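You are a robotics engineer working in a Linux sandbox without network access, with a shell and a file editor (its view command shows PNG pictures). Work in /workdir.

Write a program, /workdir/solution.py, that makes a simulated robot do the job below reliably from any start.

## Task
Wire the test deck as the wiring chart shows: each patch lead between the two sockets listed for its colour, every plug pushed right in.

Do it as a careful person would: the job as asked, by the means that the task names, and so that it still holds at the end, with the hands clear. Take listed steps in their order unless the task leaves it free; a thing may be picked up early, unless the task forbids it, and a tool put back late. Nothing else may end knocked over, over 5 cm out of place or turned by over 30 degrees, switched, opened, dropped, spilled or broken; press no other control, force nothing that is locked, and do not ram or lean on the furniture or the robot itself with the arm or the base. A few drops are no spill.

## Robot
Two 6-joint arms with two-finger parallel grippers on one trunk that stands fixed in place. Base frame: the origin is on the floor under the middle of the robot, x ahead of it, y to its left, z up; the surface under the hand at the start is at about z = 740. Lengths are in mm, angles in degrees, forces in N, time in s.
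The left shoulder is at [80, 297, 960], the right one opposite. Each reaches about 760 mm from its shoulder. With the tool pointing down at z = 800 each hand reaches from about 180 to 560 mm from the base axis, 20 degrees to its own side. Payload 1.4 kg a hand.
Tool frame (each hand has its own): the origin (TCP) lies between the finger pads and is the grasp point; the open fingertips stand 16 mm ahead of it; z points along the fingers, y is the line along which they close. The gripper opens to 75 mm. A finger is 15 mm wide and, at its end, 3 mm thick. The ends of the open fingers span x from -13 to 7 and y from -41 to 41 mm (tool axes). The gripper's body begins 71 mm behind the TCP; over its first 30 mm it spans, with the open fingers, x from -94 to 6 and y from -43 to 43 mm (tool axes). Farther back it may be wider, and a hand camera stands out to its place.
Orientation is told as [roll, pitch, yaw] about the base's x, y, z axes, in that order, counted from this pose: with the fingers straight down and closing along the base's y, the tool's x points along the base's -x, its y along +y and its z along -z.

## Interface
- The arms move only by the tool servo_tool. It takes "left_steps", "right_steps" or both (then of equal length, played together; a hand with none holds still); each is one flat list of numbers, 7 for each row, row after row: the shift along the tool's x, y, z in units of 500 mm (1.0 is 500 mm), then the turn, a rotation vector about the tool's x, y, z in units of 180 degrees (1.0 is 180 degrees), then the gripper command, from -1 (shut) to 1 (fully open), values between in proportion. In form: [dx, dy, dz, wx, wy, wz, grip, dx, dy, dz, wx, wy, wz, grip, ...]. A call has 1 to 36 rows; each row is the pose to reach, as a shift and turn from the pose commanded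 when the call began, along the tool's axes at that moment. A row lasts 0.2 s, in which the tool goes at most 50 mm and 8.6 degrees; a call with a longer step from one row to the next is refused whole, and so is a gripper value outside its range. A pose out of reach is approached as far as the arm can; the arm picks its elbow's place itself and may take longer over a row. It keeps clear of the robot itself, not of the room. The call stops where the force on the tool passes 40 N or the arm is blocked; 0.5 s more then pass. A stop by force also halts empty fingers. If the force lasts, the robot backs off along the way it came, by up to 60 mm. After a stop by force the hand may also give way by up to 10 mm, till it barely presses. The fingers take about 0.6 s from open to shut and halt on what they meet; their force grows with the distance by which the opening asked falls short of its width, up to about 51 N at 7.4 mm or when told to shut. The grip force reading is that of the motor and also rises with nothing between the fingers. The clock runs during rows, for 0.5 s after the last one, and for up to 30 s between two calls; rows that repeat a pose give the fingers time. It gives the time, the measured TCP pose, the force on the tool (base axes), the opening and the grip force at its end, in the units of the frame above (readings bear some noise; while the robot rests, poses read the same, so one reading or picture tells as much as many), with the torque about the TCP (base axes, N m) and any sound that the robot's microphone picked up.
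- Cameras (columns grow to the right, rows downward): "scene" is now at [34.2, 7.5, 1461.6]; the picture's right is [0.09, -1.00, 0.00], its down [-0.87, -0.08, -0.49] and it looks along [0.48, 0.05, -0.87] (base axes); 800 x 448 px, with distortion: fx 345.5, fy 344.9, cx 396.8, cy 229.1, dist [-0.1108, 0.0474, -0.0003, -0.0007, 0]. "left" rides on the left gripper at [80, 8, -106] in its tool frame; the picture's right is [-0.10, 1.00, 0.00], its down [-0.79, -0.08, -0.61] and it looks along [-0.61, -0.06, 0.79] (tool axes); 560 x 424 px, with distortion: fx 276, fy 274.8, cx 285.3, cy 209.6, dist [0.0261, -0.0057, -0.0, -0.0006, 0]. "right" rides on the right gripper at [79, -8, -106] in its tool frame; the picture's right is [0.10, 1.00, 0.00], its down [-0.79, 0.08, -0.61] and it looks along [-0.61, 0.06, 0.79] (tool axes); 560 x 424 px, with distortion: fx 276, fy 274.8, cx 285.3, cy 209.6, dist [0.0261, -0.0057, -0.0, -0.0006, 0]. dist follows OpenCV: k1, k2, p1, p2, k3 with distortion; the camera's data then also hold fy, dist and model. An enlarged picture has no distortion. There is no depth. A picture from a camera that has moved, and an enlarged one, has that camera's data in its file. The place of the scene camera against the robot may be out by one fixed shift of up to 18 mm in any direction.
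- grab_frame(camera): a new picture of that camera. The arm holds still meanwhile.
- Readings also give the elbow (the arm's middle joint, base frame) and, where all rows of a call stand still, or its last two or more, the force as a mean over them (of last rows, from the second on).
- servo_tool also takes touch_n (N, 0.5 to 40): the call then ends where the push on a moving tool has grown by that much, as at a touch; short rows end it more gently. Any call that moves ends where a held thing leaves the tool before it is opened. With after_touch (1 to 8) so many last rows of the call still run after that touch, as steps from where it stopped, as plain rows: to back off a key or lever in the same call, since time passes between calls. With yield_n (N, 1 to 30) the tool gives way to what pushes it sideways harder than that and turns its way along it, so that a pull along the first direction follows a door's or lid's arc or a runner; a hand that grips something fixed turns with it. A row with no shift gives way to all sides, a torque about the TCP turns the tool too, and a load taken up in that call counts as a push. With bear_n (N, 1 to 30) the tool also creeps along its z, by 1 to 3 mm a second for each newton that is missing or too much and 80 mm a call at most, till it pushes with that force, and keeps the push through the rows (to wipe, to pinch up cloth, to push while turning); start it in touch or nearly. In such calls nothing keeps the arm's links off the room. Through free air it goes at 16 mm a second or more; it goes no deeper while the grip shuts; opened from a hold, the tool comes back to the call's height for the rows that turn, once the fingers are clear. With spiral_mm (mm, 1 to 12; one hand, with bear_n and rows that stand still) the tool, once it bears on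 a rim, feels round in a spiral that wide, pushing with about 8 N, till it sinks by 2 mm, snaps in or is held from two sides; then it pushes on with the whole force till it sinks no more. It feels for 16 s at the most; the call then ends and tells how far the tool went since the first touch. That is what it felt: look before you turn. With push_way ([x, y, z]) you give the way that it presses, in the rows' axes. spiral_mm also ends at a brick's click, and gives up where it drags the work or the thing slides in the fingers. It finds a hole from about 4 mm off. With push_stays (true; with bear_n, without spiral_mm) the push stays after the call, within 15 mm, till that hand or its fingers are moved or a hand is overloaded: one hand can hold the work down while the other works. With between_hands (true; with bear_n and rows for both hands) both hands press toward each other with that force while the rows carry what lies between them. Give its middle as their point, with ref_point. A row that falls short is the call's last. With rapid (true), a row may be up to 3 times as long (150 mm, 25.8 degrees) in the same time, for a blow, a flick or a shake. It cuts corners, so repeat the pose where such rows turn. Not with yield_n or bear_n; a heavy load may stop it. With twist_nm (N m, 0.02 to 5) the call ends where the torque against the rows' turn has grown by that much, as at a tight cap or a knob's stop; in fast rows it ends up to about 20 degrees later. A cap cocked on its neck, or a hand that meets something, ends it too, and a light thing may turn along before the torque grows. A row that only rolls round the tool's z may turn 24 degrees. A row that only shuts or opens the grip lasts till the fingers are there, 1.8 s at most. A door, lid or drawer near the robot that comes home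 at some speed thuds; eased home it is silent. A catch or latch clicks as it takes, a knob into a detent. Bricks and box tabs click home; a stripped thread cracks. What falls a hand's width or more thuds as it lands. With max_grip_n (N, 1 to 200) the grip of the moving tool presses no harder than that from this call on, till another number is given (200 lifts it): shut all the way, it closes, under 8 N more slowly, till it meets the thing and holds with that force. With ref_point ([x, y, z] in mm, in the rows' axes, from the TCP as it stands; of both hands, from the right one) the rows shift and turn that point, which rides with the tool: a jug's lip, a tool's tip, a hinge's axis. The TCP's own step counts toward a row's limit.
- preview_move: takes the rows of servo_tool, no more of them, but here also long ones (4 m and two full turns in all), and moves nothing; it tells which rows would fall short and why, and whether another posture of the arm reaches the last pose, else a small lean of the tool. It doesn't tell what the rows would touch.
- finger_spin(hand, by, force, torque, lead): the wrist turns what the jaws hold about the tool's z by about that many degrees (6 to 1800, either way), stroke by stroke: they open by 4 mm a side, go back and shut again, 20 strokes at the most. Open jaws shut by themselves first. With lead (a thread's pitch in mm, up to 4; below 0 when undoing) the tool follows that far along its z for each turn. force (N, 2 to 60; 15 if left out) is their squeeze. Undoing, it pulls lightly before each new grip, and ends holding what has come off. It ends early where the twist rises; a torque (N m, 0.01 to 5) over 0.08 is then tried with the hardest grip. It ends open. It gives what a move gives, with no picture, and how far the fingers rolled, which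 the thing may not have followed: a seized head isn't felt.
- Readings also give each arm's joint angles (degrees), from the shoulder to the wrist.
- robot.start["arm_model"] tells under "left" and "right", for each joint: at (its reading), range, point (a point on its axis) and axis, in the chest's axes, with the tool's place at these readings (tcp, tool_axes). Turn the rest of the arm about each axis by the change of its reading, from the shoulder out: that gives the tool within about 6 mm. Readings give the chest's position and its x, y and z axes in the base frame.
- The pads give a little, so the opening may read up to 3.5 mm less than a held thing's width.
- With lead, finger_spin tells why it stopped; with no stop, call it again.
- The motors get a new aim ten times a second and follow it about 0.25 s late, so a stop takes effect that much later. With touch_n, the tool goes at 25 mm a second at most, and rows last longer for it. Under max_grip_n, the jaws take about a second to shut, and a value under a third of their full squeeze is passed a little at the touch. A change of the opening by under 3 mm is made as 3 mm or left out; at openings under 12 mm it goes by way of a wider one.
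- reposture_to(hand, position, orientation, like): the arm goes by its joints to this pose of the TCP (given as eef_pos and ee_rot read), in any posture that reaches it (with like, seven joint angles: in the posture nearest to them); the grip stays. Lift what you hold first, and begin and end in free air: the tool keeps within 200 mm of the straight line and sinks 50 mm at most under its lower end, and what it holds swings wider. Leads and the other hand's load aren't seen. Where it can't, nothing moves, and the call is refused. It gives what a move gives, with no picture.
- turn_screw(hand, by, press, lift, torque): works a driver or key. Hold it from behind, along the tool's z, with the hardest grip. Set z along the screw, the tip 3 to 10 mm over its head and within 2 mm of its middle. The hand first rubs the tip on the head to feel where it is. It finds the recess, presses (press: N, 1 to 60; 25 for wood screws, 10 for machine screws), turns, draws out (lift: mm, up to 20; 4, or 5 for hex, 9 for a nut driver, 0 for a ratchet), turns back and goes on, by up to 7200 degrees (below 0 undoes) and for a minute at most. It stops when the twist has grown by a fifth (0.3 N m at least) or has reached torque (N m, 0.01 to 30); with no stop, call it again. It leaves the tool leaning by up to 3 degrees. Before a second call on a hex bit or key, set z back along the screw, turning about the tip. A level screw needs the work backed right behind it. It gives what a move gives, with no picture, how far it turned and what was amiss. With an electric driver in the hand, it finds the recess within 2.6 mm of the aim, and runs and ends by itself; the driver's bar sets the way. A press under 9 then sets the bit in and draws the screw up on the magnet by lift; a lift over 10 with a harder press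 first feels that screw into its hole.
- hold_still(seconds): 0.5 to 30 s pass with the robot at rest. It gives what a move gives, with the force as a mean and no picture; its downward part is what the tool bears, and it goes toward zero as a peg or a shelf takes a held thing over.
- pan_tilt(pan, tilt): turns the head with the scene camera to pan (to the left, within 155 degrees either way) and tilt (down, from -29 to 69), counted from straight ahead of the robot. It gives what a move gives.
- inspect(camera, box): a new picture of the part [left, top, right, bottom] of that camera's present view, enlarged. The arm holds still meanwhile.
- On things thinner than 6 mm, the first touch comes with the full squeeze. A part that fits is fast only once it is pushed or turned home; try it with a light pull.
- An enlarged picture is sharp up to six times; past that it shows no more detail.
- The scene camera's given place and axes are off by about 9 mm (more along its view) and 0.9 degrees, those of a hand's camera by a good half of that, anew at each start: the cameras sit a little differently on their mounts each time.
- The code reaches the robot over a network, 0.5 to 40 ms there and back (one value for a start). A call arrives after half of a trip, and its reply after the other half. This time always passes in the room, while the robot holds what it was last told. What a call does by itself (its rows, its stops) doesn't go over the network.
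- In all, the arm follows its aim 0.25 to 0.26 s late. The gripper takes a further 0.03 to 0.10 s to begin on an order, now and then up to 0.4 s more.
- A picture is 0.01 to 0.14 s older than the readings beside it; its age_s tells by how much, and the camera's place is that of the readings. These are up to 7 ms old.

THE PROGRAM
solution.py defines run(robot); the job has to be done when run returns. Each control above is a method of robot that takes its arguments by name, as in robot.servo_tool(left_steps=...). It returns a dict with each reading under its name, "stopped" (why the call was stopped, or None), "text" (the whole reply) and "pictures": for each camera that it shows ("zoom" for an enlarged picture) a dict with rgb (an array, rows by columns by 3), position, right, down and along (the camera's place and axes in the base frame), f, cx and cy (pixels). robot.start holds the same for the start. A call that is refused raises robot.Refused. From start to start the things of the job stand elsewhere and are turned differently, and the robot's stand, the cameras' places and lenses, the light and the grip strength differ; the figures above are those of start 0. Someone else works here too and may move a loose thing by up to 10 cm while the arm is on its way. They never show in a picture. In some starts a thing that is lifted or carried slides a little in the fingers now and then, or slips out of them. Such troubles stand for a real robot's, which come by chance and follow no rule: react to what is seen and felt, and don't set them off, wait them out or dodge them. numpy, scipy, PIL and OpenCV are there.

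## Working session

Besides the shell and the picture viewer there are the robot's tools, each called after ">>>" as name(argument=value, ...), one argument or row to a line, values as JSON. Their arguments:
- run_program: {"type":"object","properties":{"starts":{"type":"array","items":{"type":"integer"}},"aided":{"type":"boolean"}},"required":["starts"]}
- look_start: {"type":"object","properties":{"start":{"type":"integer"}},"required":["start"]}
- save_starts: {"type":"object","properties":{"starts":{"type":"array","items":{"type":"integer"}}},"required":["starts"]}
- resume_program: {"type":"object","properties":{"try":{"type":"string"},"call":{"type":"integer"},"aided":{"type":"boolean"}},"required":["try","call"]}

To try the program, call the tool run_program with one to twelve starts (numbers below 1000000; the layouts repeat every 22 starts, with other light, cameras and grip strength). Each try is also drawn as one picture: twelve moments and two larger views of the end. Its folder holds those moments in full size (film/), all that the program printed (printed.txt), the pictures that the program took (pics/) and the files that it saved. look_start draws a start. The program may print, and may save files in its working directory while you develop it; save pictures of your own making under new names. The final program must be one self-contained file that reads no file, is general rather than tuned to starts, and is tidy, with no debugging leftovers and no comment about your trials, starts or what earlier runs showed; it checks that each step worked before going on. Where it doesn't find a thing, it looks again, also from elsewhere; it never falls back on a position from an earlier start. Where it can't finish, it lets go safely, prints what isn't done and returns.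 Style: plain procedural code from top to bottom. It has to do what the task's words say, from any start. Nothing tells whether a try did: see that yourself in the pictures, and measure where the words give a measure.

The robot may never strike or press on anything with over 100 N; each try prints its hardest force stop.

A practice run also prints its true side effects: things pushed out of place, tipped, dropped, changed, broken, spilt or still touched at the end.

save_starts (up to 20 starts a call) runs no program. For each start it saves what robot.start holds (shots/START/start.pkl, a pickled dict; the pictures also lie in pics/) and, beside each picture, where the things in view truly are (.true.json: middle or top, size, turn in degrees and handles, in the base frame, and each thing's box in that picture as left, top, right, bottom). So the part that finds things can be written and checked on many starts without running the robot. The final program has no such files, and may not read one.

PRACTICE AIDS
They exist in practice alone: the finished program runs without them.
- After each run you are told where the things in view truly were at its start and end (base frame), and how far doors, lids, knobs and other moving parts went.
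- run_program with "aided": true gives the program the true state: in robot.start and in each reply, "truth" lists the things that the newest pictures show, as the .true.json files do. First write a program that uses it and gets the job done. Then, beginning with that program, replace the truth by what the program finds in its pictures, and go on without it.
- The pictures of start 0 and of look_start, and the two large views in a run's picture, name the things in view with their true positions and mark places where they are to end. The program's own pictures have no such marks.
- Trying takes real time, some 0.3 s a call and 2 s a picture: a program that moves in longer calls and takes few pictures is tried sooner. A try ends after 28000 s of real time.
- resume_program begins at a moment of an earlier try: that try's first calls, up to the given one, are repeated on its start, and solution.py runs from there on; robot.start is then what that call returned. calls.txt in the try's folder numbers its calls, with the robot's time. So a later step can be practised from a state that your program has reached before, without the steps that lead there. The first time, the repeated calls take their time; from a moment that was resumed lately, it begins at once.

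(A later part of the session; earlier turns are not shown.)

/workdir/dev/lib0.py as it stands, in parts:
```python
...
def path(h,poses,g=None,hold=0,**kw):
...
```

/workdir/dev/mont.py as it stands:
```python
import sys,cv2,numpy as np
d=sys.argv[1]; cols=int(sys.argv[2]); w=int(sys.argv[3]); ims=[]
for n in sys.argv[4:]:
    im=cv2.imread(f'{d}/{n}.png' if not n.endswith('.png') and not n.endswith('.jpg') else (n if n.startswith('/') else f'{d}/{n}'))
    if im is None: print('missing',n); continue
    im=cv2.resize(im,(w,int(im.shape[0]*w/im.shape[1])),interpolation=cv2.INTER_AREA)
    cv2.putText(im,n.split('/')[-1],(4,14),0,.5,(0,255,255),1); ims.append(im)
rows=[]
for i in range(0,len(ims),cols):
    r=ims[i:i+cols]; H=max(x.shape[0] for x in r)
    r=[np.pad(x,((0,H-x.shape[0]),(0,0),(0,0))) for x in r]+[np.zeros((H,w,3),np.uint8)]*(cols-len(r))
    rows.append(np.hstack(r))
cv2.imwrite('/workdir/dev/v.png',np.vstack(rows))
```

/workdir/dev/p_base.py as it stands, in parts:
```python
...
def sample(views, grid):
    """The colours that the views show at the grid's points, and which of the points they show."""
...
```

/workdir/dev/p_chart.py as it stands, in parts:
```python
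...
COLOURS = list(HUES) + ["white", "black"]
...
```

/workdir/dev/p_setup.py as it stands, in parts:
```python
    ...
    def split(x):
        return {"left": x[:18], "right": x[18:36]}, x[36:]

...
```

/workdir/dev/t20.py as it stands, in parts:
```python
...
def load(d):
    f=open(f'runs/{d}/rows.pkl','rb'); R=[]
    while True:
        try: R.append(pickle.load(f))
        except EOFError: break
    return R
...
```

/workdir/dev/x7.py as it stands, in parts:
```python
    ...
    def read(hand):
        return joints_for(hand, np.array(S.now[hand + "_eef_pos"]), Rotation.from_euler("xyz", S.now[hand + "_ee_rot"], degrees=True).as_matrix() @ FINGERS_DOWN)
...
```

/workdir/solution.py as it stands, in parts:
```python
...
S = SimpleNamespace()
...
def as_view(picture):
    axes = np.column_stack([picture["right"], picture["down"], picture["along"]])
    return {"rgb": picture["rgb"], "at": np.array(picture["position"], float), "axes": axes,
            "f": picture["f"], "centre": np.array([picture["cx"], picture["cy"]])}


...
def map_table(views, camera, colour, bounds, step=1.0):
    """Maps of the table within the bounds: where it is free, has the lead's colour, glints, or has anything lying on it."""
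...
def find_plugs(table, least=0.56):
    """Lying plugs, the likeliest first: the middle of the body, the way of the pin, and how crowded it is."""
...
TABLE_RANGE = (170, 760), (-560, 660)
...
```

```bash
cd /workdir && ls runs/037_start68/pics | grep png | tr '\n' ' ' | cut -c1-3000; python3 dev/mont.py runs/037_start68/pics 2 800 446_zoom 451_zoom 460_zoom 465_zoom
```

```text
000_left.png 000_right.png 000_scene.png 004_scene.png 005_zoom.png 006_zoom.png 007_zoom.png 008_zoom.png 009_zoom.png 010_zoom.png 011_zoom.png 012_zoom.png 013_zoom.png 014_zoom.png 016_zoom.png 019_zoom.png 021_zoom.png 024_zoom.png 026_zoom.png 028_zoom.png 031_zoom.png 033_zoom.png 035_zoom.png 038_zoom.png 042_zoom.png 044_zoom.png 047_zoom.png 049_zoom.png 051_zoom.png 054_zoom.png 056_zoom.png 058_zoom.png 061_zoom.png 063_zoom.png 067_zoom.png 068_zoom.png 069_zoom.png 071_zoom.png 072_zoom.png 073_zoom.png 074_zoom.png 077_zoom.png 078_zoom.png 079_zoom.png 080_zoom.png 081_zoom.png 082_zoom.png 083_zoom.png 084_zoom.png 085_zoom.png 088_zoom.png 090_zoom.png 1009_zoom.png 1012_zoom.png 1013_zoom.png 1015_zoom.png 1016_zoom.png 1017_zoom.png 1019_zoom.png 1020_zoom.png 1021_zoom.png 1022_zoom.png 1024_zoom.png 1025_zoom.png 1026_zoom.png 1027_zoom.png 1028_zoom.png 1029_zoom.png 1030_zoom.png 1031_zoom.png 1032_zoom.png 1034_zoom.png 1036_zoom.png 1050_zoom.png 1051_zoom.png 1052_zoom.png 1053_zoom.png 1055_zoom.png 1057_zoom.png 1069_zoom.png 1074_zoom.png 1081_zoom.png 1086_zoom.png 108_zoom.png 1090_zoom.png 1091_zoom.png 1100_zoom.png 1103_zoom.png 1104_zoom.png 1105_zoom.png 1106_zoom.png 1108_zoom.png 1110_zoom.png 1120_zoom.png 1125_zoom.png 1128_zoom.png 1133_zoom.png 1137_zoom.png 1138_zoom.png 1145_zoom.png 1149_zoom.png 1152_zoom.png 1153_zoom.png 1155_zoom.png 1156_zoom.png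 1157_zoom.png 1159_zoom.png 1160_zoom.png 1161_zoom.png 1162_zoom.png 1164_zoom.png 1165_zoom.png 1166_zoom.png 1167_zoom.png 1168_zoom.png 1169_zoom.png 116_zoom.png 1170_zoom.png 1171_zoom.png 1172_zoom.png 1175_zoom.png 1177_zoom.png 1188_zoom.png 1194_zoom.png 119_zoom.png 1201_zoom.png 1206_zoom.png 1210_zoom.png 1211_zoom.png 1219_zoom.png 1224_zoom.png 1227_zoom.png 1228_zoom.png 1229_zoom.png 1230_zoom.png 1232_zoom.png 1234_zoom.png 1243_zoom.png 1248_zoom.png 1251_zoom.png 1256_zoom.png 125_zoom.png 1260_zoom.png 1261_zoom.png 1270_zoom.png 1273_zoom.png 1274_zoom.png 1276_zoom.png 1277_zoom.png 1278_zoom.png 1281_zoom.png 1282_zoom.png 1283_zoom.png 1284_zoom.png 1286_zoom.png 1287_zoom.png 1288_zoom.png 1289_zoom.png 1290_zoom.png 1291_zoom.png 1292_zoom.png 1293_zoom.png 1294_zoom.png 1296_zoom.png 1298_zoom.png 130_zoom.png 1310_zoom.png 1315_zoom.png 1318_zoom.png 131_zoom.png 1323_zoom.png 1327_zoom.png 1328_zoom.png 1338_zoom.png 1341_zoom.png 1342_zoom.png 1343_zoom.png 1344_zoom.png 1347_zoom.png 1349_zoom.png 1358_zoom.png 1364_zoom.png 1371_zoom.png 1376_zoom.png 1380_zoom.png 1381_zoom.png 1390_zoom.png 1393_zoom.png 1394_zoom.png 1403_zoom.png 1406_zoom.png 1410_zoom.png 1414_zoom.png 1415_zoom.png 1417_zoom.png 1418_zoom.png 1419_zoom.png 141_zoom.png 1421_zoom.png 1422_zoom.png 1423_zoom.png 1424_zoom.png 1426_zoom.png 1427_zoom.png 1428_zoom.png 1429_zoom.png 1430_zoom.png 1431_zoom.png 1432_zoom.png 1433_zoom.png 1434_zoom.png 1436_zoom.png 1438_zoom.png 1452_zoom.png 1453_zoom.png 1454_zoom.png 1455_zoom.png 1457_zoom.png 1459
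```

View /workdir/dev/v.png

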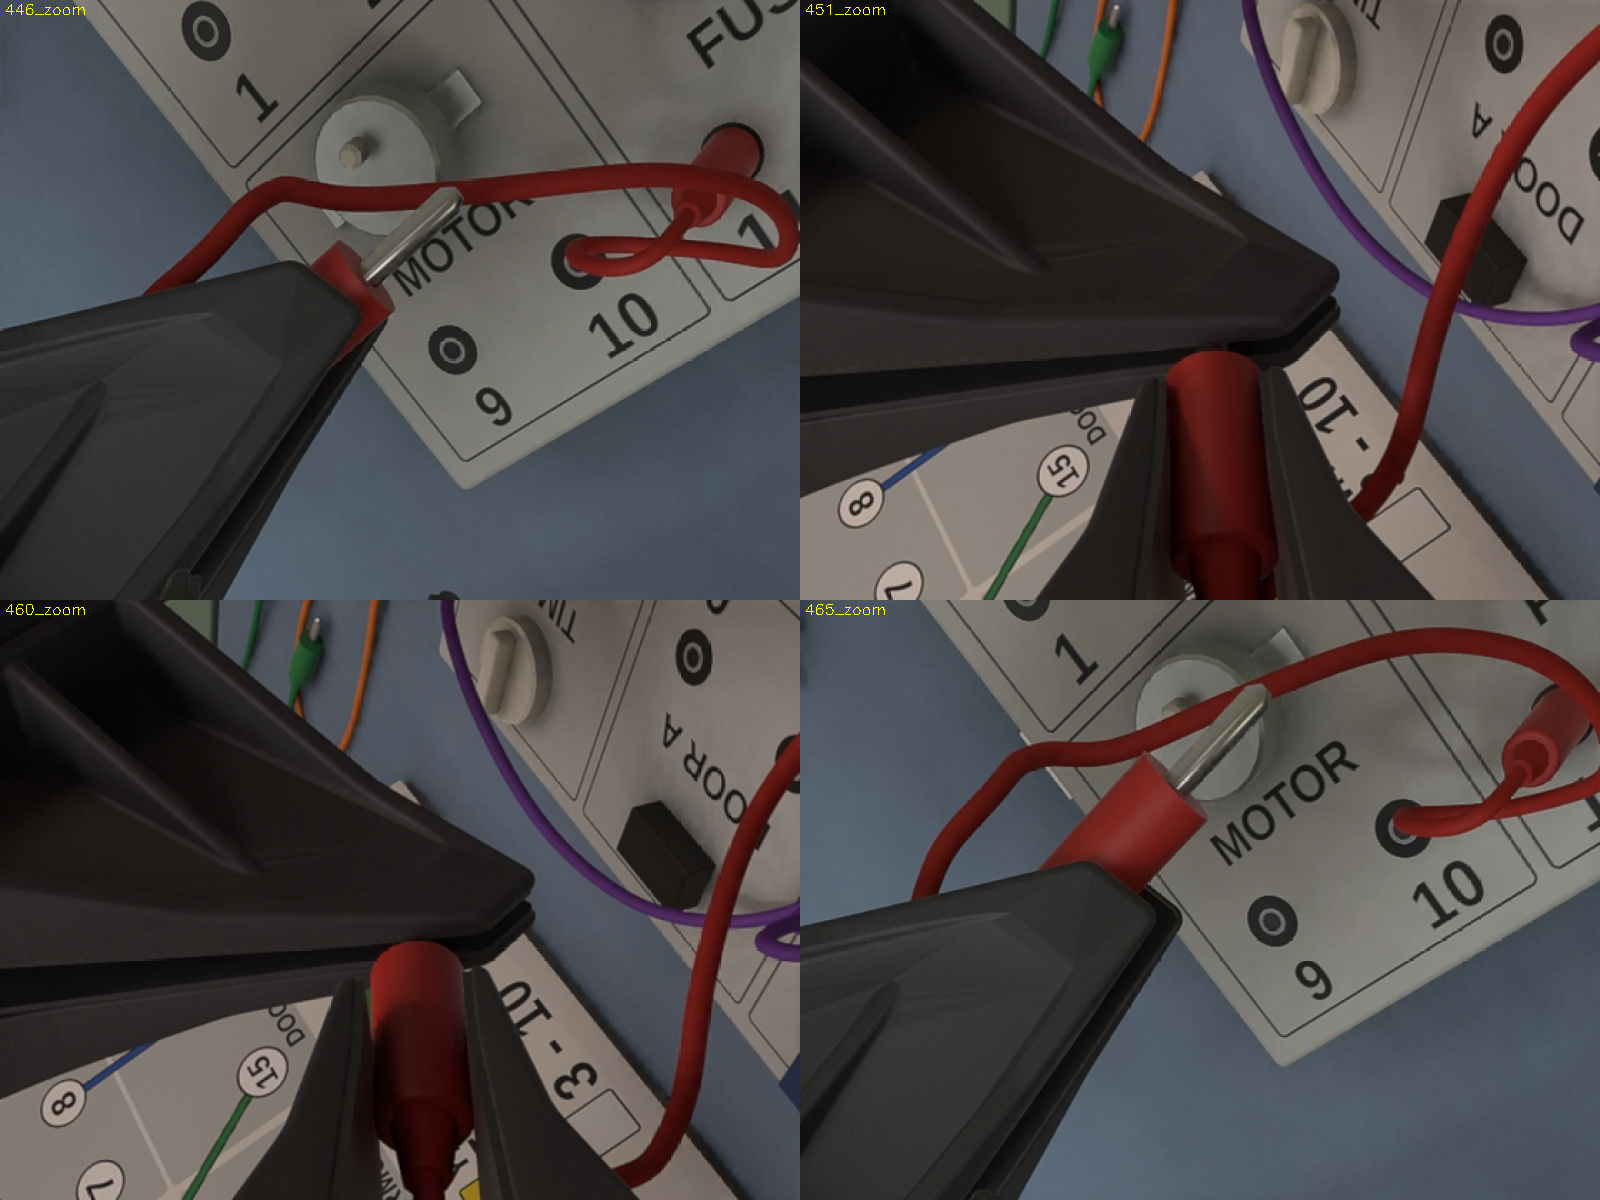

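```bash
cd /workdir && cat runs/037_start68/pics/446_zoom.json; python3 - <<'E'
import json,glob,os
fs=sorted(glob.glob('runs/037_start68/pics/*_zoom.json'),key=lambda f:int(os.path.basename(f).split('_')[0]))
out=[]
for f in fs:
    n=int(os.path.basename(f).split('_')[0])
    if 480<n<600:
        j=json.load(open(f)); out.append('%d:%s'%(n,[int(x) for x in j['position']]))
print(' '.join(out))
E
```

```text
{"position": [366.8, 5.6, 1090.3], "right": [-0.6266, -0.5971, -0.5009], "down": [-0.7384, 0.2493, 0.6266], "along": [-0.2493, 0.7625, -0.5971], "f": 976.8, "cx": 201.6, "cy": 503.6, "age_s": 0.02}483:[39, 0, 1465] 484:[39, 0, 1465] 486:[39, 0, 1465] 487:[39, 0, 1465] 488:[39, 0, 1465] 490:[39, 0, 1465] 491:[39, 0, 1465] 492:[39, 0, 1465] 493:[39, 0, 1465] 495:[39, 0, 1465] 496:[39, 0, 1465] 497:[39, 0, 1465] 498:[39, 0, 1465] 499:[39, 0, 1465] 500:[39, 0, 1465] 501:[39, 0, 1465] 502:[39, 0, 1465] 503:[39, 0, 1465] 505:[156, 66, 1047] 507:[177, 396, 1051] 509:[364, 392, 1037] 513:[167, -58, 1056] 515:[186, -388, 1057] 517:[367, -383, 1039] 520:[441, -396, 924] 522:[419, -401, 884] 533:[39, 0, 1465] 534:[39, 0, 1465] 535:[39, 0, 1465] 536:[39, 0, 1465] 538:[39, 0, 1465] 539:[39, 0, 1465] 540:[39, 0, 1465] 541:[39, 0, 1465] 542:[39, 0, 1465] 543:[39, 0, 1465] 544:[39, 0, 1465] 545:[39, 0, 1465] 546:[39, 0, 1465] 548:[157, 64, 1049] 550:[176, 394, 1052] 553:[360, 393, 1037] 556:[159, -62, 1056] 558:[186, -389, 1051] 560:[371, -384, 1040] 563:[456, -394, 927] 565:[430, -402, 870] 576:[39, 0, 1465] 577:[39, 0, 1465] 578:[39, 0, 1465] 579:[39, 0, 1465] 581:[39, 0, 1465] 582:[39, 0, 1465] 583:[39, 0, 1465] 584:[39, 0, 1465] 585:[39, 0, 1465] 586:[39, 0, 1465] 587:[39, 0, 1465] 588:[39, 0, 1465] 589:[39, 0, 1465] 592:[159, 65, 1047] 594:[174, 394, 1051] 596:[360, 391, 1037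] 599:[165, -61, 1057]
```

```bash
cd /workdir && python3 dev/mont.py runs/037_start68/pics 2 700 496_zoom 499_zoom 509_zoom 520_zoom
```

```text
(no output)
```

View /workdir/dev/v.png

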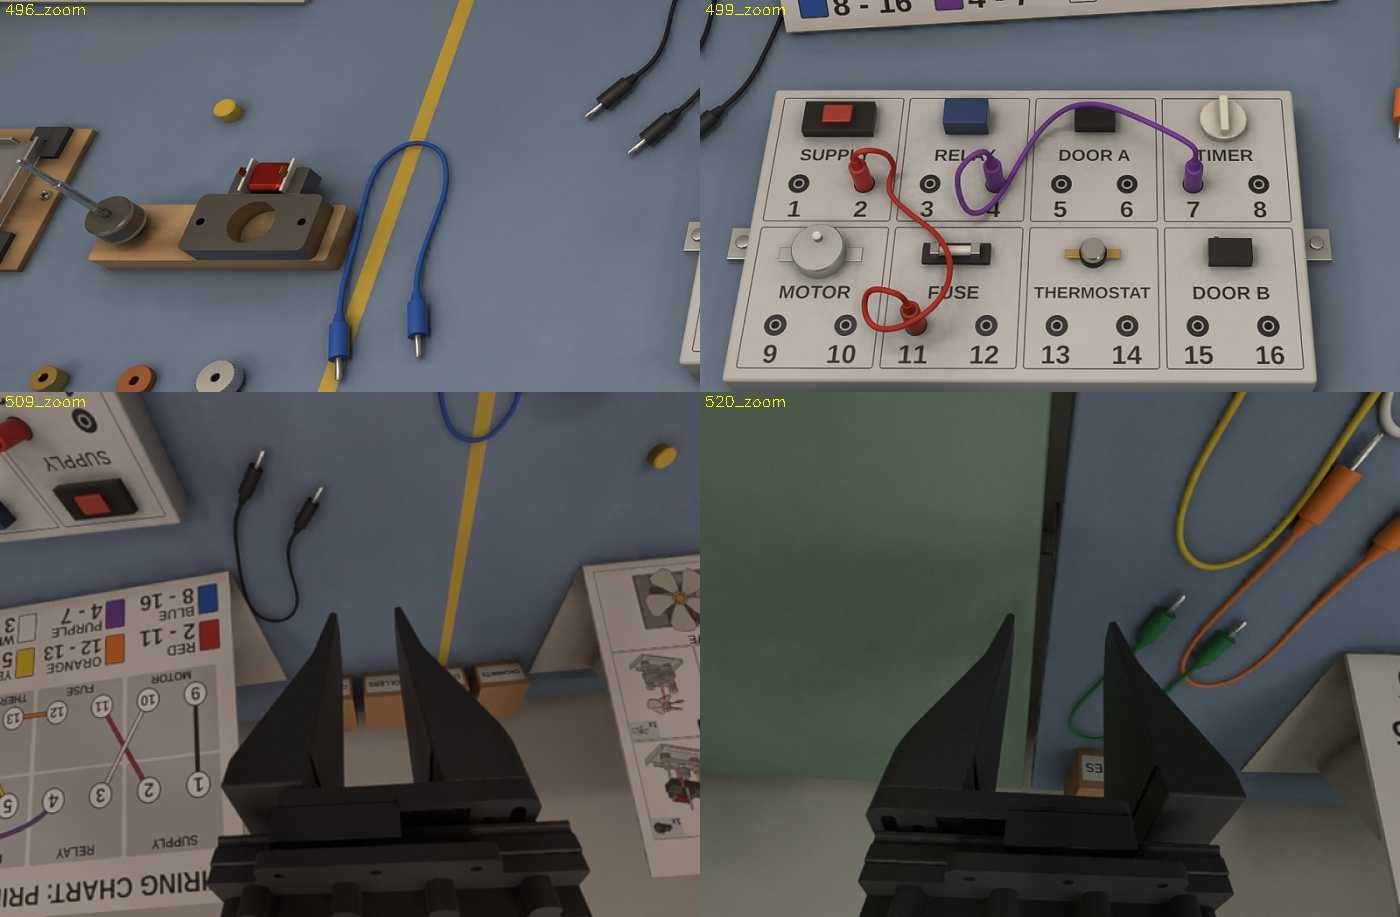

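```bash
cd /workdir && cat > dev/t40.py <<'E'
import glob,json,os,sys
exec(open('solution.py').read())
log=lambda *a:None
def load_view(f,scene=True):
    j=json.load(open(f[:-4]+'.json')); j['rgb']=cv2.imread(f)[:,:,::-1].copy(); v=as_view(j)
    return {**v,**S.scene_pose} if scene else v
def load_run(d):
    st=pickle.load(open(sorted(glob.glob(d+'/st_*'))[0],'rb')); vars(S).update(st); S.failed=[]
def first_views(d): return [load_view(d+'/pics/%03d_zoom.png'%n) for n in range(5,14)]
if __name__=='__main__':
  from multiprocessing import Pool
  def one(d):
    load_run(d); vs=first_views(d); out=[]
    for c in COLOURS:
        S.colour=c
        ps=find_plugs(map_table(vs,'scene',c,TABLE_RANGE),0)[:3]
        out.append(c[:3]+' '+' '.join('%2d'%(100*p.score) for p in ps).ljust(8))
    return d[5:]+' '+' | '.join(out)
  ds=[d for d in sorted(glob.glob('runs/03[127]*')) if glob.glob(d+'/st_*') and os.path.exists(d+'/pics/013_zoom.png')]
  with Pool(8) as p:
    for l in p.imap(one,ds): print(l)
E
nproc; OMP_NUM_THREADS=1 python3 dev/t40.py; sed -n 1,10p dev/p_chart.py
```

```text
2
031_start34 red 95 94 23 | ora 95 91 21 | yel 96 95 42 | gre 92 91 29 | blu 92 91 24 | pur 89 86 33 | whi 87 83 35 | bla 69 69 48
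031_start35 red 87 79 23 | ora 93 92 20 | yel 95 92 42 | gre 89 84 26 | blu 97 96 23 | pur 92 89 20 | whi 87 84 38 | bla 89 89 54
031_start36 red 95 93 22 | ora 94 89 21 | yel 95 95 45 | gre 93 93 39 | blu 95 94 21 | pur 93 90 26 | whi 84 74 36 | bla 73 51 47
031_start37 red 99 97 18 | ora 93 92 21 | yel 97 96 41 | gre 93 91 24 | blu 95 94 22 | pur 96 35 27 | whi 86 81 30 | bla 77 74 38
031_start38 red 90 83 20 | ora 95 93 22 | yel 98 96 45 | gre 91 91 26 | blu 98 98 24 | pur 94 94 23 | whi 80 77 30 | bla 83 76 52
031_start40 red 93 93 19 | ora 94 93 19 | yel 93 93 44 | gre 93 92 26 | blu 93 93 26 | pur 89 25 25 | whi 86 85 37 | bla 84 54 50
031_start41 red 97 96 24 | ora 95 95 19 | yel 94 93 57 | gre 94 93 28 | blu 97 96 22 | pur 89 87 24 | whi 84 67 28 | bla 69 64 43
031_start42 red 94 88 18 | ora 93 91 18 | yel 95 87 41 | gre 97 88 26 | blu 94 93 25 | pur          | whi 87 84 34 | bla 86 69 52
031_start43 red 98 97 19 | ora 94 92 21 | yel 95 92 41 | gre 93 88 25 | blu 98 97 28 | pur 20 18    | whi 88 87 38 | bla 89 88 54
032_start44 red 95 92 17 | ora 91 86 18 | yel 93 93 38 | gre 93 85 26 | blu 95 92 28 | pur 88 87 23 | whi 82 80 38 | bla 71 66 48
032_start45 red 99 98 24 | ora 93 92 21 | yel 95 94 42 | gre 89 89 27 | blu 93 90 22 | pur 94 93 24 | whi 90 89 36 | bla 90 84 53
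032_start46 red 95 95 19 | ora 93 90 17 | yel 93 91 44 | gre 93 92 23 | blu 93 92 26 | pur 95 92 25 | whi 78 75 38 | bla 64 59 55
032_start47 red 95 94 20 | ora 93 90 19 | yel 95 92 42 | gre 93 90 25 | blu 90 83 28 | pur 84 79    | whi 91 81 38 | bla 76 56 50
032_start48 red 98 93 19 | ora 95 92 19 | yel 93 92 49 | gre 93 92 26 | blu 92 92 23 | pur 96 92 34 | whi 88 85 39 | bla 93 90 55
032_start49 red 95 93 24 | ora 91 90 20 | yel 94 93 41 | gre 90 86 27 | blu 92 78 26 | pur 38 27 23 | whi 92 90 37 | bla 87 87 54
032_start50 red 99 98 20 | ora 94 93 21 | yel 95 93 40 | gre 93 80 29 | blu 95 95 20 | pur 97 86 25 | whi 90 89 36 | bla 91 89 55
032_start51 red 97 97 18 | ora 93 86 17 | yel 98 97 39 | gre 87 81 24 | blu 98 94 23 | pur 97 76 25 | whi 88 86 37 | bla 91 86 48
032_start52 red 94 94 18 | ora 92 91 20 | yel 95 94 40 | gre 87 87 25 | blu 93 90 22 | pur 93 92 23 | whi 86 85 38 | bla 75 74 56
032_start59 red 96 95 19 | ora 95 94 20 | yel 96 95 40 | gre 91 91 23 | blu 94 91 18 | pur 51 29 26 | whi 87 82 37 | bla 79 76 31
032_start64 red 95 86 18 | ora 95 94 17 | yel 95 88 40 | gre 95 92 25 | blu 94 94 26 | pur          | whi 90 85 36 | bla 88 85 52
037_start53 red 98 95 18 | ora 92 91 19 | yel 94 94 48 | gre 89 87 30 | blu 98 91 25 | pur 97 96 25 | whi 87 79 26 | bla 82 74 19
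037_start54 red 94 91 24 | ora 90 88 20 | yel 95 94 45 | gre 94 93 34 | blu 96 94 24 | pur          | whi 87 86 33 | bla 88 83 55
037_start55 red 94 94 24 | ora 95 95 20 | yel 95 95 43 | gre 94 94 24 | blu 96 93 22 | pur 95 94 33 | whi 85 83 32 | bla 71 69 56
037_start56 red 95 95 19 | ora 94 93 20 | yel 95 95 35 | gre 91 89 29 | blu 91 90 24 | pur 93 92 32 | whi 89 88 35 | bla 78 78 54
037_start57 red 92 85 19 | ora 95 91 19 | yel 93 90 42 | gre 90 90 27 | blu 98 98 21 | pur 93 90 28 | whi 87 83 36 | bla 88 84 55
037_start60 red 91 82 19 | ora 95 93 20 | yel 96 93 44 | gre 85 83 25 | blu 99 96 18 | pur 94 93 23 | whi 87 86 43 | bla 89 87 27
037_start61 red 93 86 19 | ora 92 90 18 | yel 93 93 41 | gre 93 93 24 | blu 94 93 18 | pur 91 90 29 | whi 89 87 36 | bla 90 83 56
037_start63 red 99 98 24 | ora 96 91 18 | yel 94 93 56 | gre 90 89 26 | blu 96 91 23 | pur 88 84 34 | whi 84 69 38 | bla 65 57 52
037_start68 red 95 92 20 | ora 96 92 17 | yel 94 92 41 | gre 94 93 23 | blu 92 92 23 | pur 93 92 24 | whi 84 80 16 | bla 55 54 23
037_start69 red 97 92 19 | ora 93 89 16 | yel 96 95 45 | gre 91 89 18 | blu 90 84 29 | pur 74 70    | whi 88 87 39 | bla 51 47 40
037_start71 red 93 90 24 | ora 92 91 21 | yel 94 94 49 | gre 90 85 26 | blu 87 78 26 | pur 40 28 27 | whi 93 92 33 | bla 88 84 55
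037_start72 red 98 98 18 | ora 93 93 19 | yel 94 93 41 | gre 87 87 28 | blu 95 93 19 | pur 96 93 23 | whi 94 92 33 | bla 90 84 54


# ---------------------------------------------------------------- colours and the chart

# Each colour's hue, the hues that it spans to either side, and its least saturation.
HUES = {"red": (0, 14, 0.3), "orange": (25, 11, 0.45), "yellow": (49, 12, 0.4), "green": (138, 35, 0.25),
        "blue": (220, 20, 0.42), "purple": (278, 30, 0.22)}
COLOURS = list(HUES) + ["white", "black"]
```

```bash
cd /workdir && cat > dev/t41.py <<'E'
exec(open('dev/t40.py').read().split("if __name__")[0])
rows=[]
for d in ['037_start68','037_start69','031_start36','032_start46','037_start63','031_start41','037_start61']:
    load_run('runs/'+d); vs=first_views('runs/'+d); S.colour='black'
    ps=find_plugs(map_table(vs,'scene','black',TABLE_RANGE),0)[:3]
    row=[]
    for p in ps:
        b=p.at[:2,None]+[-50,50]
        t=map_table(vs,'scene','black',b,0.5); pic=sample(vs,t.grid)[0]
        w=pic/S.white['scene']; c=w[90:110,90:110].reshape(-1,3); 
        print(d,'%.2f'%p.score,p.at.round(),'core',np.percentile(c.max(1),(10,50)).round(2).tolist(),'ground',np.median(w.reshape(-1,3),0).round(2).tolist(), 'rgb',np.median(w[96:104,96:104].reshape(-1,3),0).round(2).tolist())
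        row+= [pic[:,:,::-1], np.dstack([t.share*255]*3)]
    rows.append(np.hstack(row))
cv2.imwrite('dev/v.png',np.vstack(rows))
E
python3 dev/t41.py
```

```text
037_start68 0.55 [504. 337. 746.] core [0.17, 0.26] ground [0.5600000023841858, 0.6399999856948853, 0.7599999904632568] rgb [0.27000001072883606, 0.27000001072883606, 0.27000001072883606]
037_start68 0.54 [471. 297. 746.] core [0.17, 0.27] ground [0.550000011920929, 0.6299999952316284, 0.7400000095367432] rgb [0.27000001072883606, 0.27000001072883606, 0.2800000011920929]
037_start68 0.23 [ 724. -392.  746.] core [0.14, 0.19] ground [0.5199999809265137, 0.6000000238418579, 0.5799999833106995] rgb [0.15000000596046448, 0.18000000715255737, 0.1599999964237213]
037_start69 0.51 [592. 318. 746.] core [0.2, 0.23] ground [0.5199999809265137, 0.5899999737739563, 0.699999988079071] rgb [0.23999999463558197, 0.23999999463558197, 0.23999999463558197]
037_start69 0.47 [562. 218. 746.] core [0.22, 0.24] ground [0.5600000023841858, 0.6299999952316284, 0.7300000190734863] rgb [0.23999999463558197, 0.23999999463558197, 0.2199999988079071]
037_start69 0.41 [562. 180. 746.] core [0.23, 0.24] ground [0.7699999809265137, 0.7300000190734863, 0.7599999904632568] rgb [0.23999999463558197, 0.23999999463558197, 0.2199999988079071]
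031_start36 0.74 [537. 302. 746.] core [0.18, 0.24] ground [0.5299999713897705, 0.5899999737739563, 0.699999988079071] rgb [0.25, 0.25, 0.25]
031_start36 0.52 [554. 352. 746.] core [0.15, 0.24] ground [0.5099999904632568, 0.5400000214576721, 0.6399999856948853] rgb [0.25, 0.23999999463558197, 0.25]
031_start36 0.48 [551. 155. 746.] core [0.21, 0.23] ground [0.7900000214576721, 0.75, 0.7400000095367432] rgb [0.23000000417232513, 0.2199999988079071, 0.2199999988079071]
032_start46 0.65 [531. 350. 746.] core [0.18, 0.27] ground [0.5099999904632568, 0.5799999833106995, 0.6899999976158142] rgb [0.30000001192092896, 0.28999999165534973, 0.3100000023841858]
032_start46 0.59 [499. 309. 746.] core [0.19, 0.28] ground [0.5299999713897705, 0.6000000238418579, 0.7099999785423279] rgb [0.3100000023841858, 0.30000001192092896, 0.3199999928474426]
032_start46 0.56 [510. 231. 746.] core [0.23, 0.24] ground [0.5799999833106995, 0.6399999856948853, 0.75] rgb [0.23999999463558197, 0.23000000417232513, 0.2199999988079071]
037_start63 0.66 [643. 350. 746.] core [0.16, 0.23] ground [0.5199999809265137, 0.6000000238418579, 0.7099999785423279] rgb [0.23000000417232513, 0.2199999988079071, 0.23000000417232513]
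037_start63 0.58 [660. 399. 746.] core [0.15, 0.22] ground [0.5199999809265137, 0.5899999737739563, 0.699999988079071] rgb [0.2199999988079071, 0.20999999344348907, 0.2199999988079071]
037_start63 0.52 [616. 276. 746.] core [0.21, 0.23] ground [0.7200000286102295, 0.6299999952316284, 0.7099999785423279] rgb [0.23000000417232513, 0.23000000417232513, 0.20999999344348907]
031_start41 0.69 [618. 328. 746.] core [0.14, 0.22] ground [0.5099999904632568, 0.5799999833106995, 0.6899999976158142] rgb [0.2199999988079071, 0.20999999344348907, 0.23000000417232513]
031_start41 0.64 [635. 377. 746.] core [0.16, 0.22] ground [0.5099999904632568, 0.5799999833106995, 0.6899999976158142] rgb [0.23999999463558197, 0.2199999988079071, 0.23000000417232513]
031_start41 0.44 [590. 252. 746.] core [0.2, 0.22] ground [0.7099999785423279, 0.6399999856948853, 0.7099999785423279] rgb [0.23000000417232513, 0.2199999988079071, 0.20999999344348907]
037_start61 0.91 [630. 298. 746.] core [0.17, 0.21] ground [0.5, 0.5600000023841858, 0.6600000262260437] rgb [0.2199999988079071, 0.2199999988079071, 0.2199999988079071]
037_start61 0.84 [628. 349. 746.] core [0.18, 0.21] ground [0.5199999809265137, 0.5899999737739563, 0.6899999976158142] rgb [0.1899999976158142, 0.1899999976158142, 0.20999999344348907]
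037_start61 0.56 [538. 228. 746.] core [0.22, 0.23] ground [0.550000011920929, 0.6100000143051147, 0.7099999785423279] rgb [0.23000000417232513, 0.2199999988079071, 0.2199999988079071][ WARN:0@6.944] global loadsave.cpp:1063 imwrite_ Unsupported depth image for selected encoder is fallbacked to CV_8U.
```

View /workdir/dev/v.png

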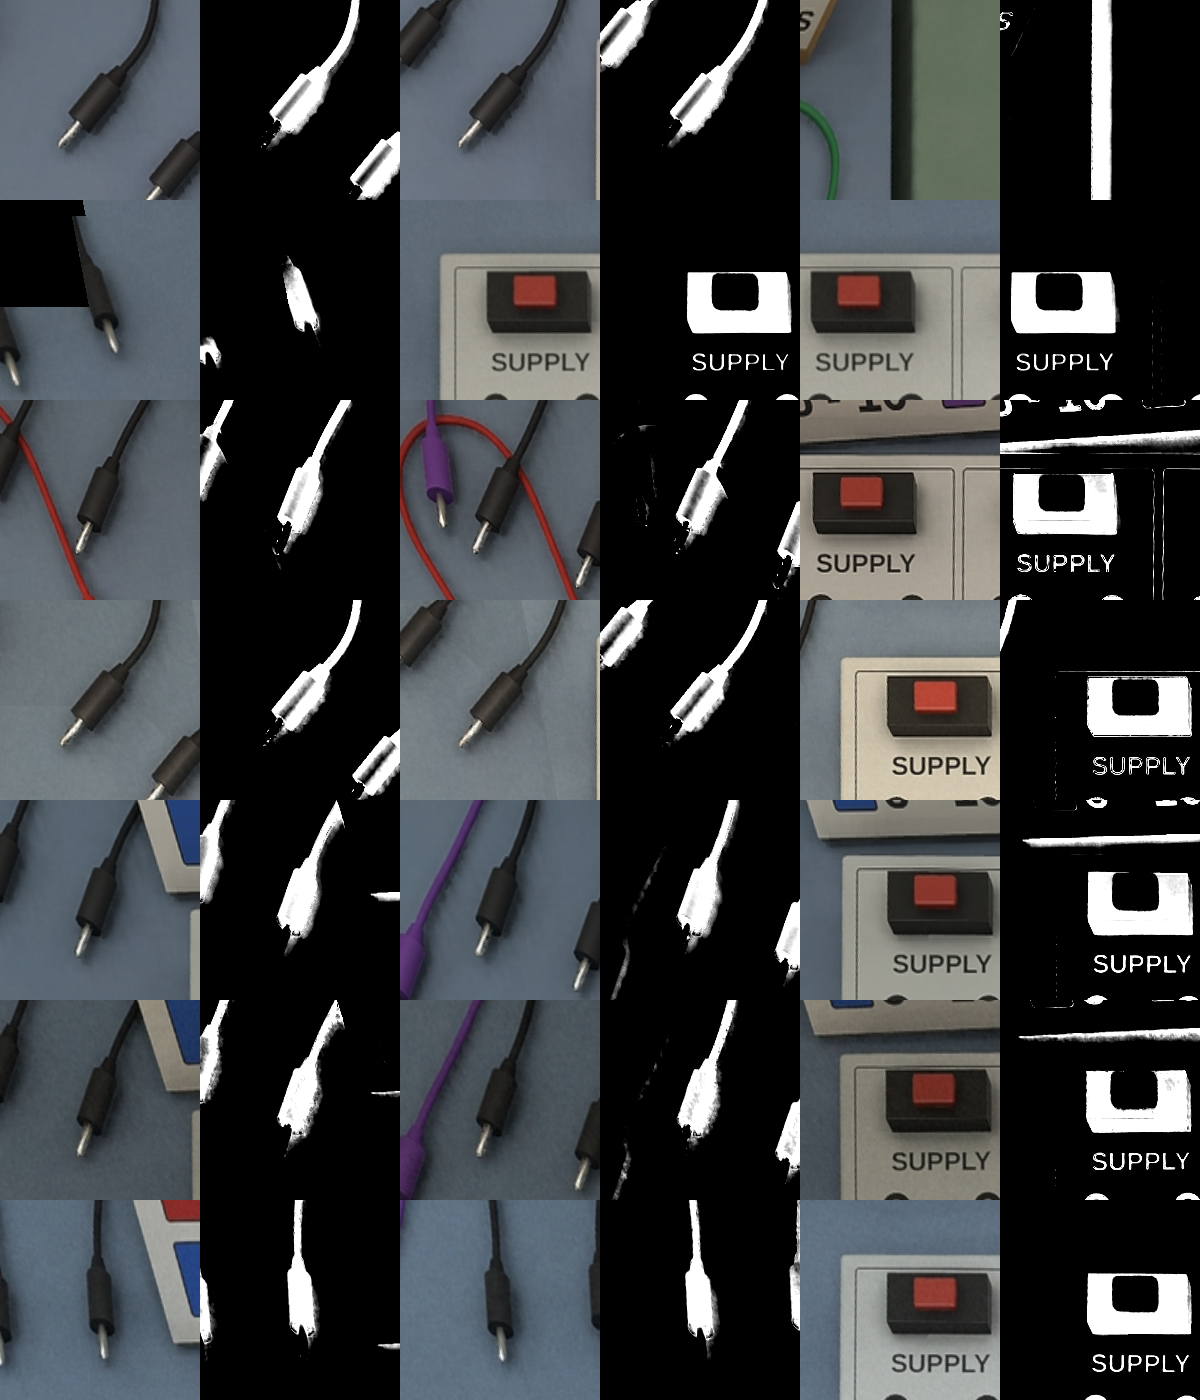

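```bash
cd /workdir && cat > dev/t42.py <<'E'
exec(open('dev/t40.py').read().split("if __name__")[0])
rows=[]
for d in ['037_start69','037_start54','037_start71','032_start64']:
    load_run('runs/'+d); vs=first_views('runs/'+d); S.colour='black'
    t=map_table(vs,'scene','black',TABLE_RANGE); pic=sample(vs,t.grid)[0]
    pic[~t.free]*=0.75
    rows.append(cv2.resize(pic[:,:,::-1],None,fx=0.7,fy=0.7,interpolation=cv2.INTER_AREA))
    if d=='037_start69':
        for v in vs: print(v['rgb'].shape,v['f'],v['centre'])
cv2.imwrite('dev/v.png',np.vstack([np.hstack(rows[:2]),np.hstack(rows[2:])]).astype(np.uint8))
E
python3 dev/t42.py; grep -m12 inspect runs/037_start69/calls.txt
```

```text
(448, 800, 3) 1269.0 [1209.   121.6]
(448, 800, 3) 1266.3 [1208.7 -173.1]
(448, 800, 3) 1350.0 [476.4 424.1]
(448, 800, 3) 1361.8 [476.7 119.2]
(448, 800, 3) 1327.1 [ 475.7 -180.8]
(448, 800, 3) 1274.3 [-268.   420.3]
(448, 800, 3) 1277.0 [-268.8  121.3]
(448, 800, 3) 1267.2 [-267.1 -173.1]
(448, 800, 3) 1423.8 [513.2 193.2]
4 4.4 s inspect
5 4.4 s inspect
6 4.5 s inspect
7 4.5 s inspect
8 4.5 s inspect
9 4.5 s inspect
10 4.6 s inspect
11 4.6 s inspect
12 4.7 s inspect
13 5.0 s inspect
15 9.2 s inspect
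17 11.3 s inspect
```

View /workdir/dev/v.png

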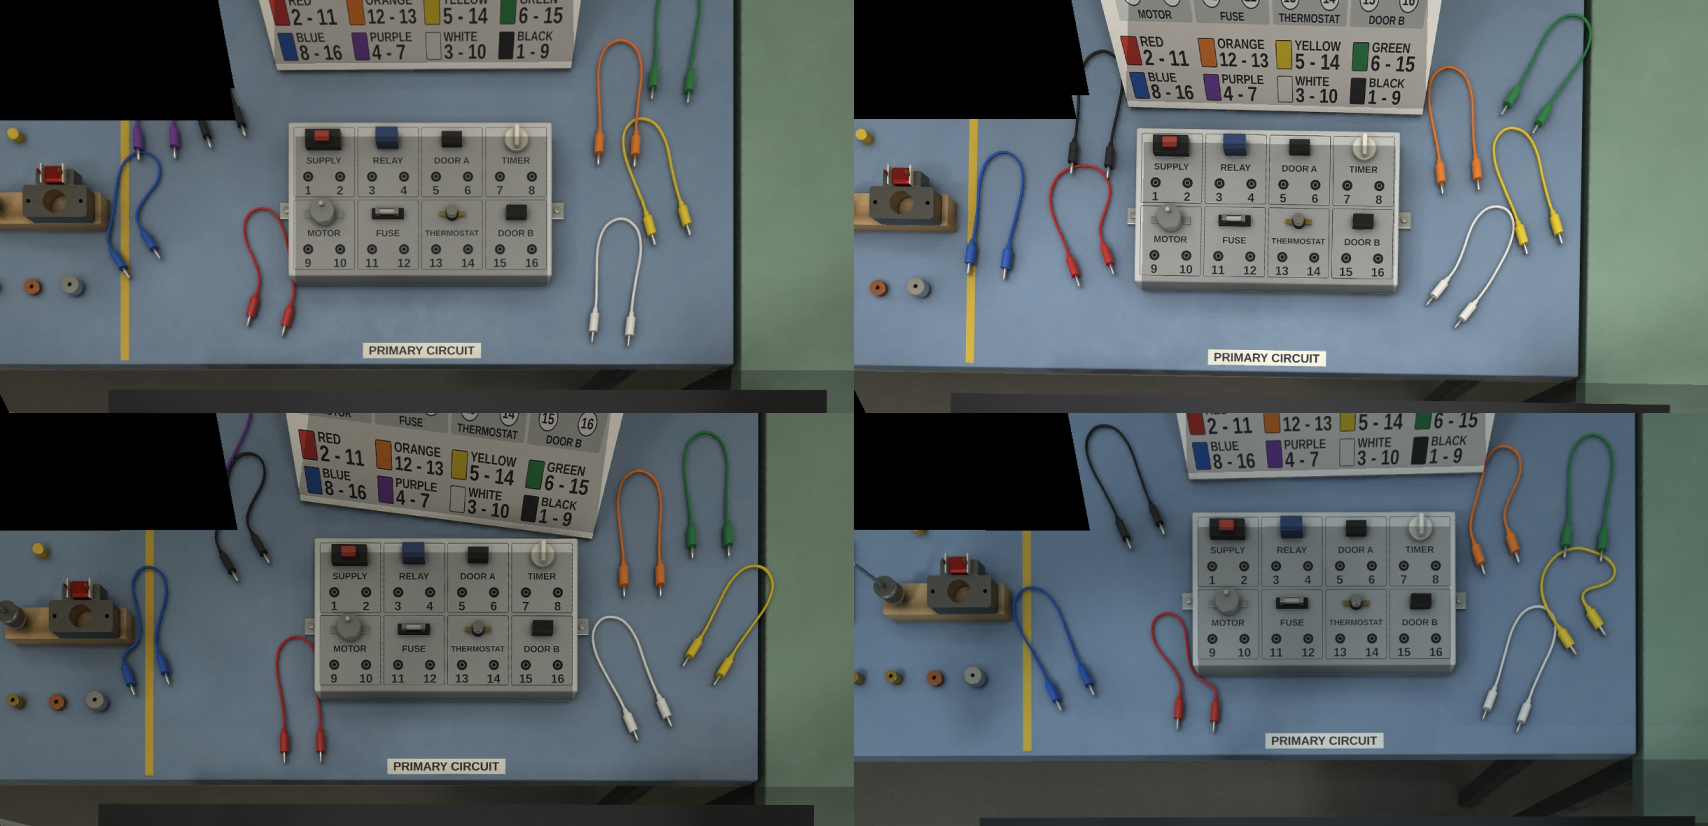

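```bash
cd /workdir && python3 - <<'E'
s=open('dev/t40.py').read()
s=s.replace("def first_views(d): return [load_view(d+'/pics/%03d_zoom.png'%n) for n in range(5,14)]","""def zooms(d): return sorted(glob.glob(d+'/pics/*_zoom.png'),key=lambda f:int(os.path.basename(f).split('_')[0]))
def first_views(d): return [load_view(f) for f in zooms(d)[:9]]
def by_call(d):
    calls=[int(l.split()[0]) for l in open(d+'/calls.txt') if l.split()[-1]=='inspect']
    z=zooms(d); assert len(z)==len(calls),(len(z),len(calls)); return dict(zip(calls,z))""")
open('dev/t40.py','w').write(s)
E
python3 - <<'E'
import os; os.chdir('/workdir')
exec(open('dev/t40.py').read().split("if __name__")[0])
d='runs/037_start56'; b=by_call(d); print({k:os.path.basename(v) for k,v in b.items() if 530<k<625})
E
grep -n -B3 -A3 "white" runs/037_start56/log.txt | sed -n 1,90p | cut -c1-200
```

```text
{533: '585_zoom.png', 534: '586_zoom.png', 535: '587_zoom.png', 536: '588_zoom.png', 538: '590_zoom.png', 545: '597_zoom.png', 546: '598_zoom.png', 547: '599_zoom.png', 548: '600_zoom.png', 550: '602_zoom.png', 557: '610_zoom.png', 558: '611_zoom.png', 559: '612_zoom.png', 560: '613_zoom.png', 562: '615_zoom.png', 569: '622_zoom.png', 570: '623_zoom.png', 571: '624_zoom.png', 572: '625_zoom.png', 574: '627_zoom.png', 576: '629_zoom.png', 590: '644_zoom.png', 591: '645_zoom.png', 592: '646_zoom.png', 593: '647_zoom.png', 595: '649_zoom.png', 597: '651_zoom.png', 611: '666_zoom.png', 612: '667_zoom.png', 613: '668_zoom.png', 614: '669_zoom.png', 616: '671_zoom.png', 618: '673_zoom.png'}
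162-   open [-1.0, -0.2, 1.2]
163-   seat #501 -1 -1
164-   likeness 49* 71* 99 71* 99 99 71* 99 66* 99 72* 99 99 99 99 99
165:   place white {'blu': 0, 'gre': 0, 'yel': 0, 'ora': 0}
166:   plugs white 0.87 398,-187 w178 c0.00 | 0.87 396,-239 w178 c0.00 | 0.33 242,124 w86 c0.33
167:white t=773 #514 right 0 0 False False find_plugs cost 40.00 [ -35.9 -243.3] 178
168:   plugs white 0.88 394,-238 w176 c0.00 | 0.83 395,-186 w176 c0.01 | 0.12 323,-103 w92 c0.23
169:   plugs white 0.90 395,-187 w178 c0.00 | 0.41 392,-237 w180 c0.00 | 0.12 444,-189 w4 c0.00
170-   down [-1.8  1.3 -0.2]
171-   grip 10.40 55.10
172:   plugs white 0.81 305,-284 w290 c0.30 | 0.64 272,11 w84 c0.09 | 0.33 242,124 w86 c0.33
173:white t=815 #536 left 0 0 False True find_plugs cost 5.47 [-159.2  -42.6] 84
174:   plugs white 0.32 273,5 w84 c0.16 | 0.16 249,90 w174 c0.34 | 0.13 255,-26 w4 c0.13
175:SETBACK white #538 it wasn't where it had been seen
176:   plugs white 0.80 305,-284 w290 c0.30 | 0.66 272,11 w82 c0.09 | 0.33 242,124 w86 c0.33
177:white t=829 #548 left -6 0 False True find_plugs cost 30.38 [-159.2  -42.6] 82
178:   plugs white 0.31 273,6 w82 c0.15 | 0.14 249,89 w180 c0.35 | 0.14 253,-27 w184 c0.16
179:SETBACK white #550 it wasn't where it had been seen
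180:   plugs white 0.81 305,-284 w290 c0.30 | 0.66 272,11 w82 c0.10 | 0.33 242,124 w86 c0.33
181:white t=844 #560 left 6 0 False True find_plugs cost 54.46 [-159.2  -42.6] 82
182:   plugs white 0.30 273,4 w84 c0.12 | 0.23 248,-17 w278 c0.17 | 0.05 250,-73 w280 c0.02
183:SETBACK white #562 it wasn't where it had been seen
184:   plugs white 0.81 305,-284 w290 c0.30 | 0.67 272,11 w82 c0.10 | 0.33 242,124 w86 c0.33
185:white t=858 #572 right 0 0 False False find_plugs cost 57.98 [-130.2 -339. ] 290
186:   plugs white 0.91 300,-278 w292 c0.26 | 0.05 239,-193 w52 c0.14
187:   plugs white 0.92 299,-277 w292 c0.28 | 0.14 279,-233 w112 c0.21
188-   down [-0.1  0.4  0.3]
189-   grip 10.60 55.30
190:   plugs white 0.82 273,4 w84 c0.11 | 0.58 306,-298 w290 c0.36 | 0.33 242,124 w86 c0.33
191:white t=900 #593 right 0 0 False False find_plugs cost 61.63 [-129.4 -353. ] 290
192:   plugs white 0.86 297,-287 w296 c0.33 | 0.05 254,-214 w102 c0.14
193:   plugs white 0.85 297,-286 w296 c0.33
194-   down [  0.9  -0.8 -10.6]
195-   grip 10.40 54.70
196:   plugs white 0.85 274,2 w82 c0.11 | 0.61 305,-287 w266 c0.07 | 0.33 242,124 w86 c0.33
197:white t=942 #614 right 0 0 False False find_plugs cost 44.03 [-130.2 -342. ] 266
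198:   plugs white 0.89 301,-282 w272 c0.02 | 0.20 232,-222 w290 c0.29 | 0.20 248,-352 w10 c0.53
199:   plugs white 0.93 301,-281 w272 c0.06 | 0.17 283,-232 w318 c0.20
200:SETBACK white #621 a move was stopped
201:   plugs white 0.85 274,2 w82 c0.11 | 0.63 305,-287 w266 c0.07 | 0.33 242,124 w86 c0.33
202:white t=963 #631 right -6 0 False False find_plugs cost 68.68 [-130.2 -342. ] 266
203:   plugs white 0.89 301,-283 w272 c0.01 | 0.37 229,-209 w114 c0.69 | 0.09 288,-237 w344 c0.20
204:   plugs white 0.96 301,-281 w272 c0.03 | 0.17 284,-233 w314 c0.22
205-   down [ 1.4  0.4 -0.2]
206-   grip 10.80 54.40
207-   likeness 48* 71* 99 71* 99 99 71* 99 65* 99 72* 99 99 99 99 99
```

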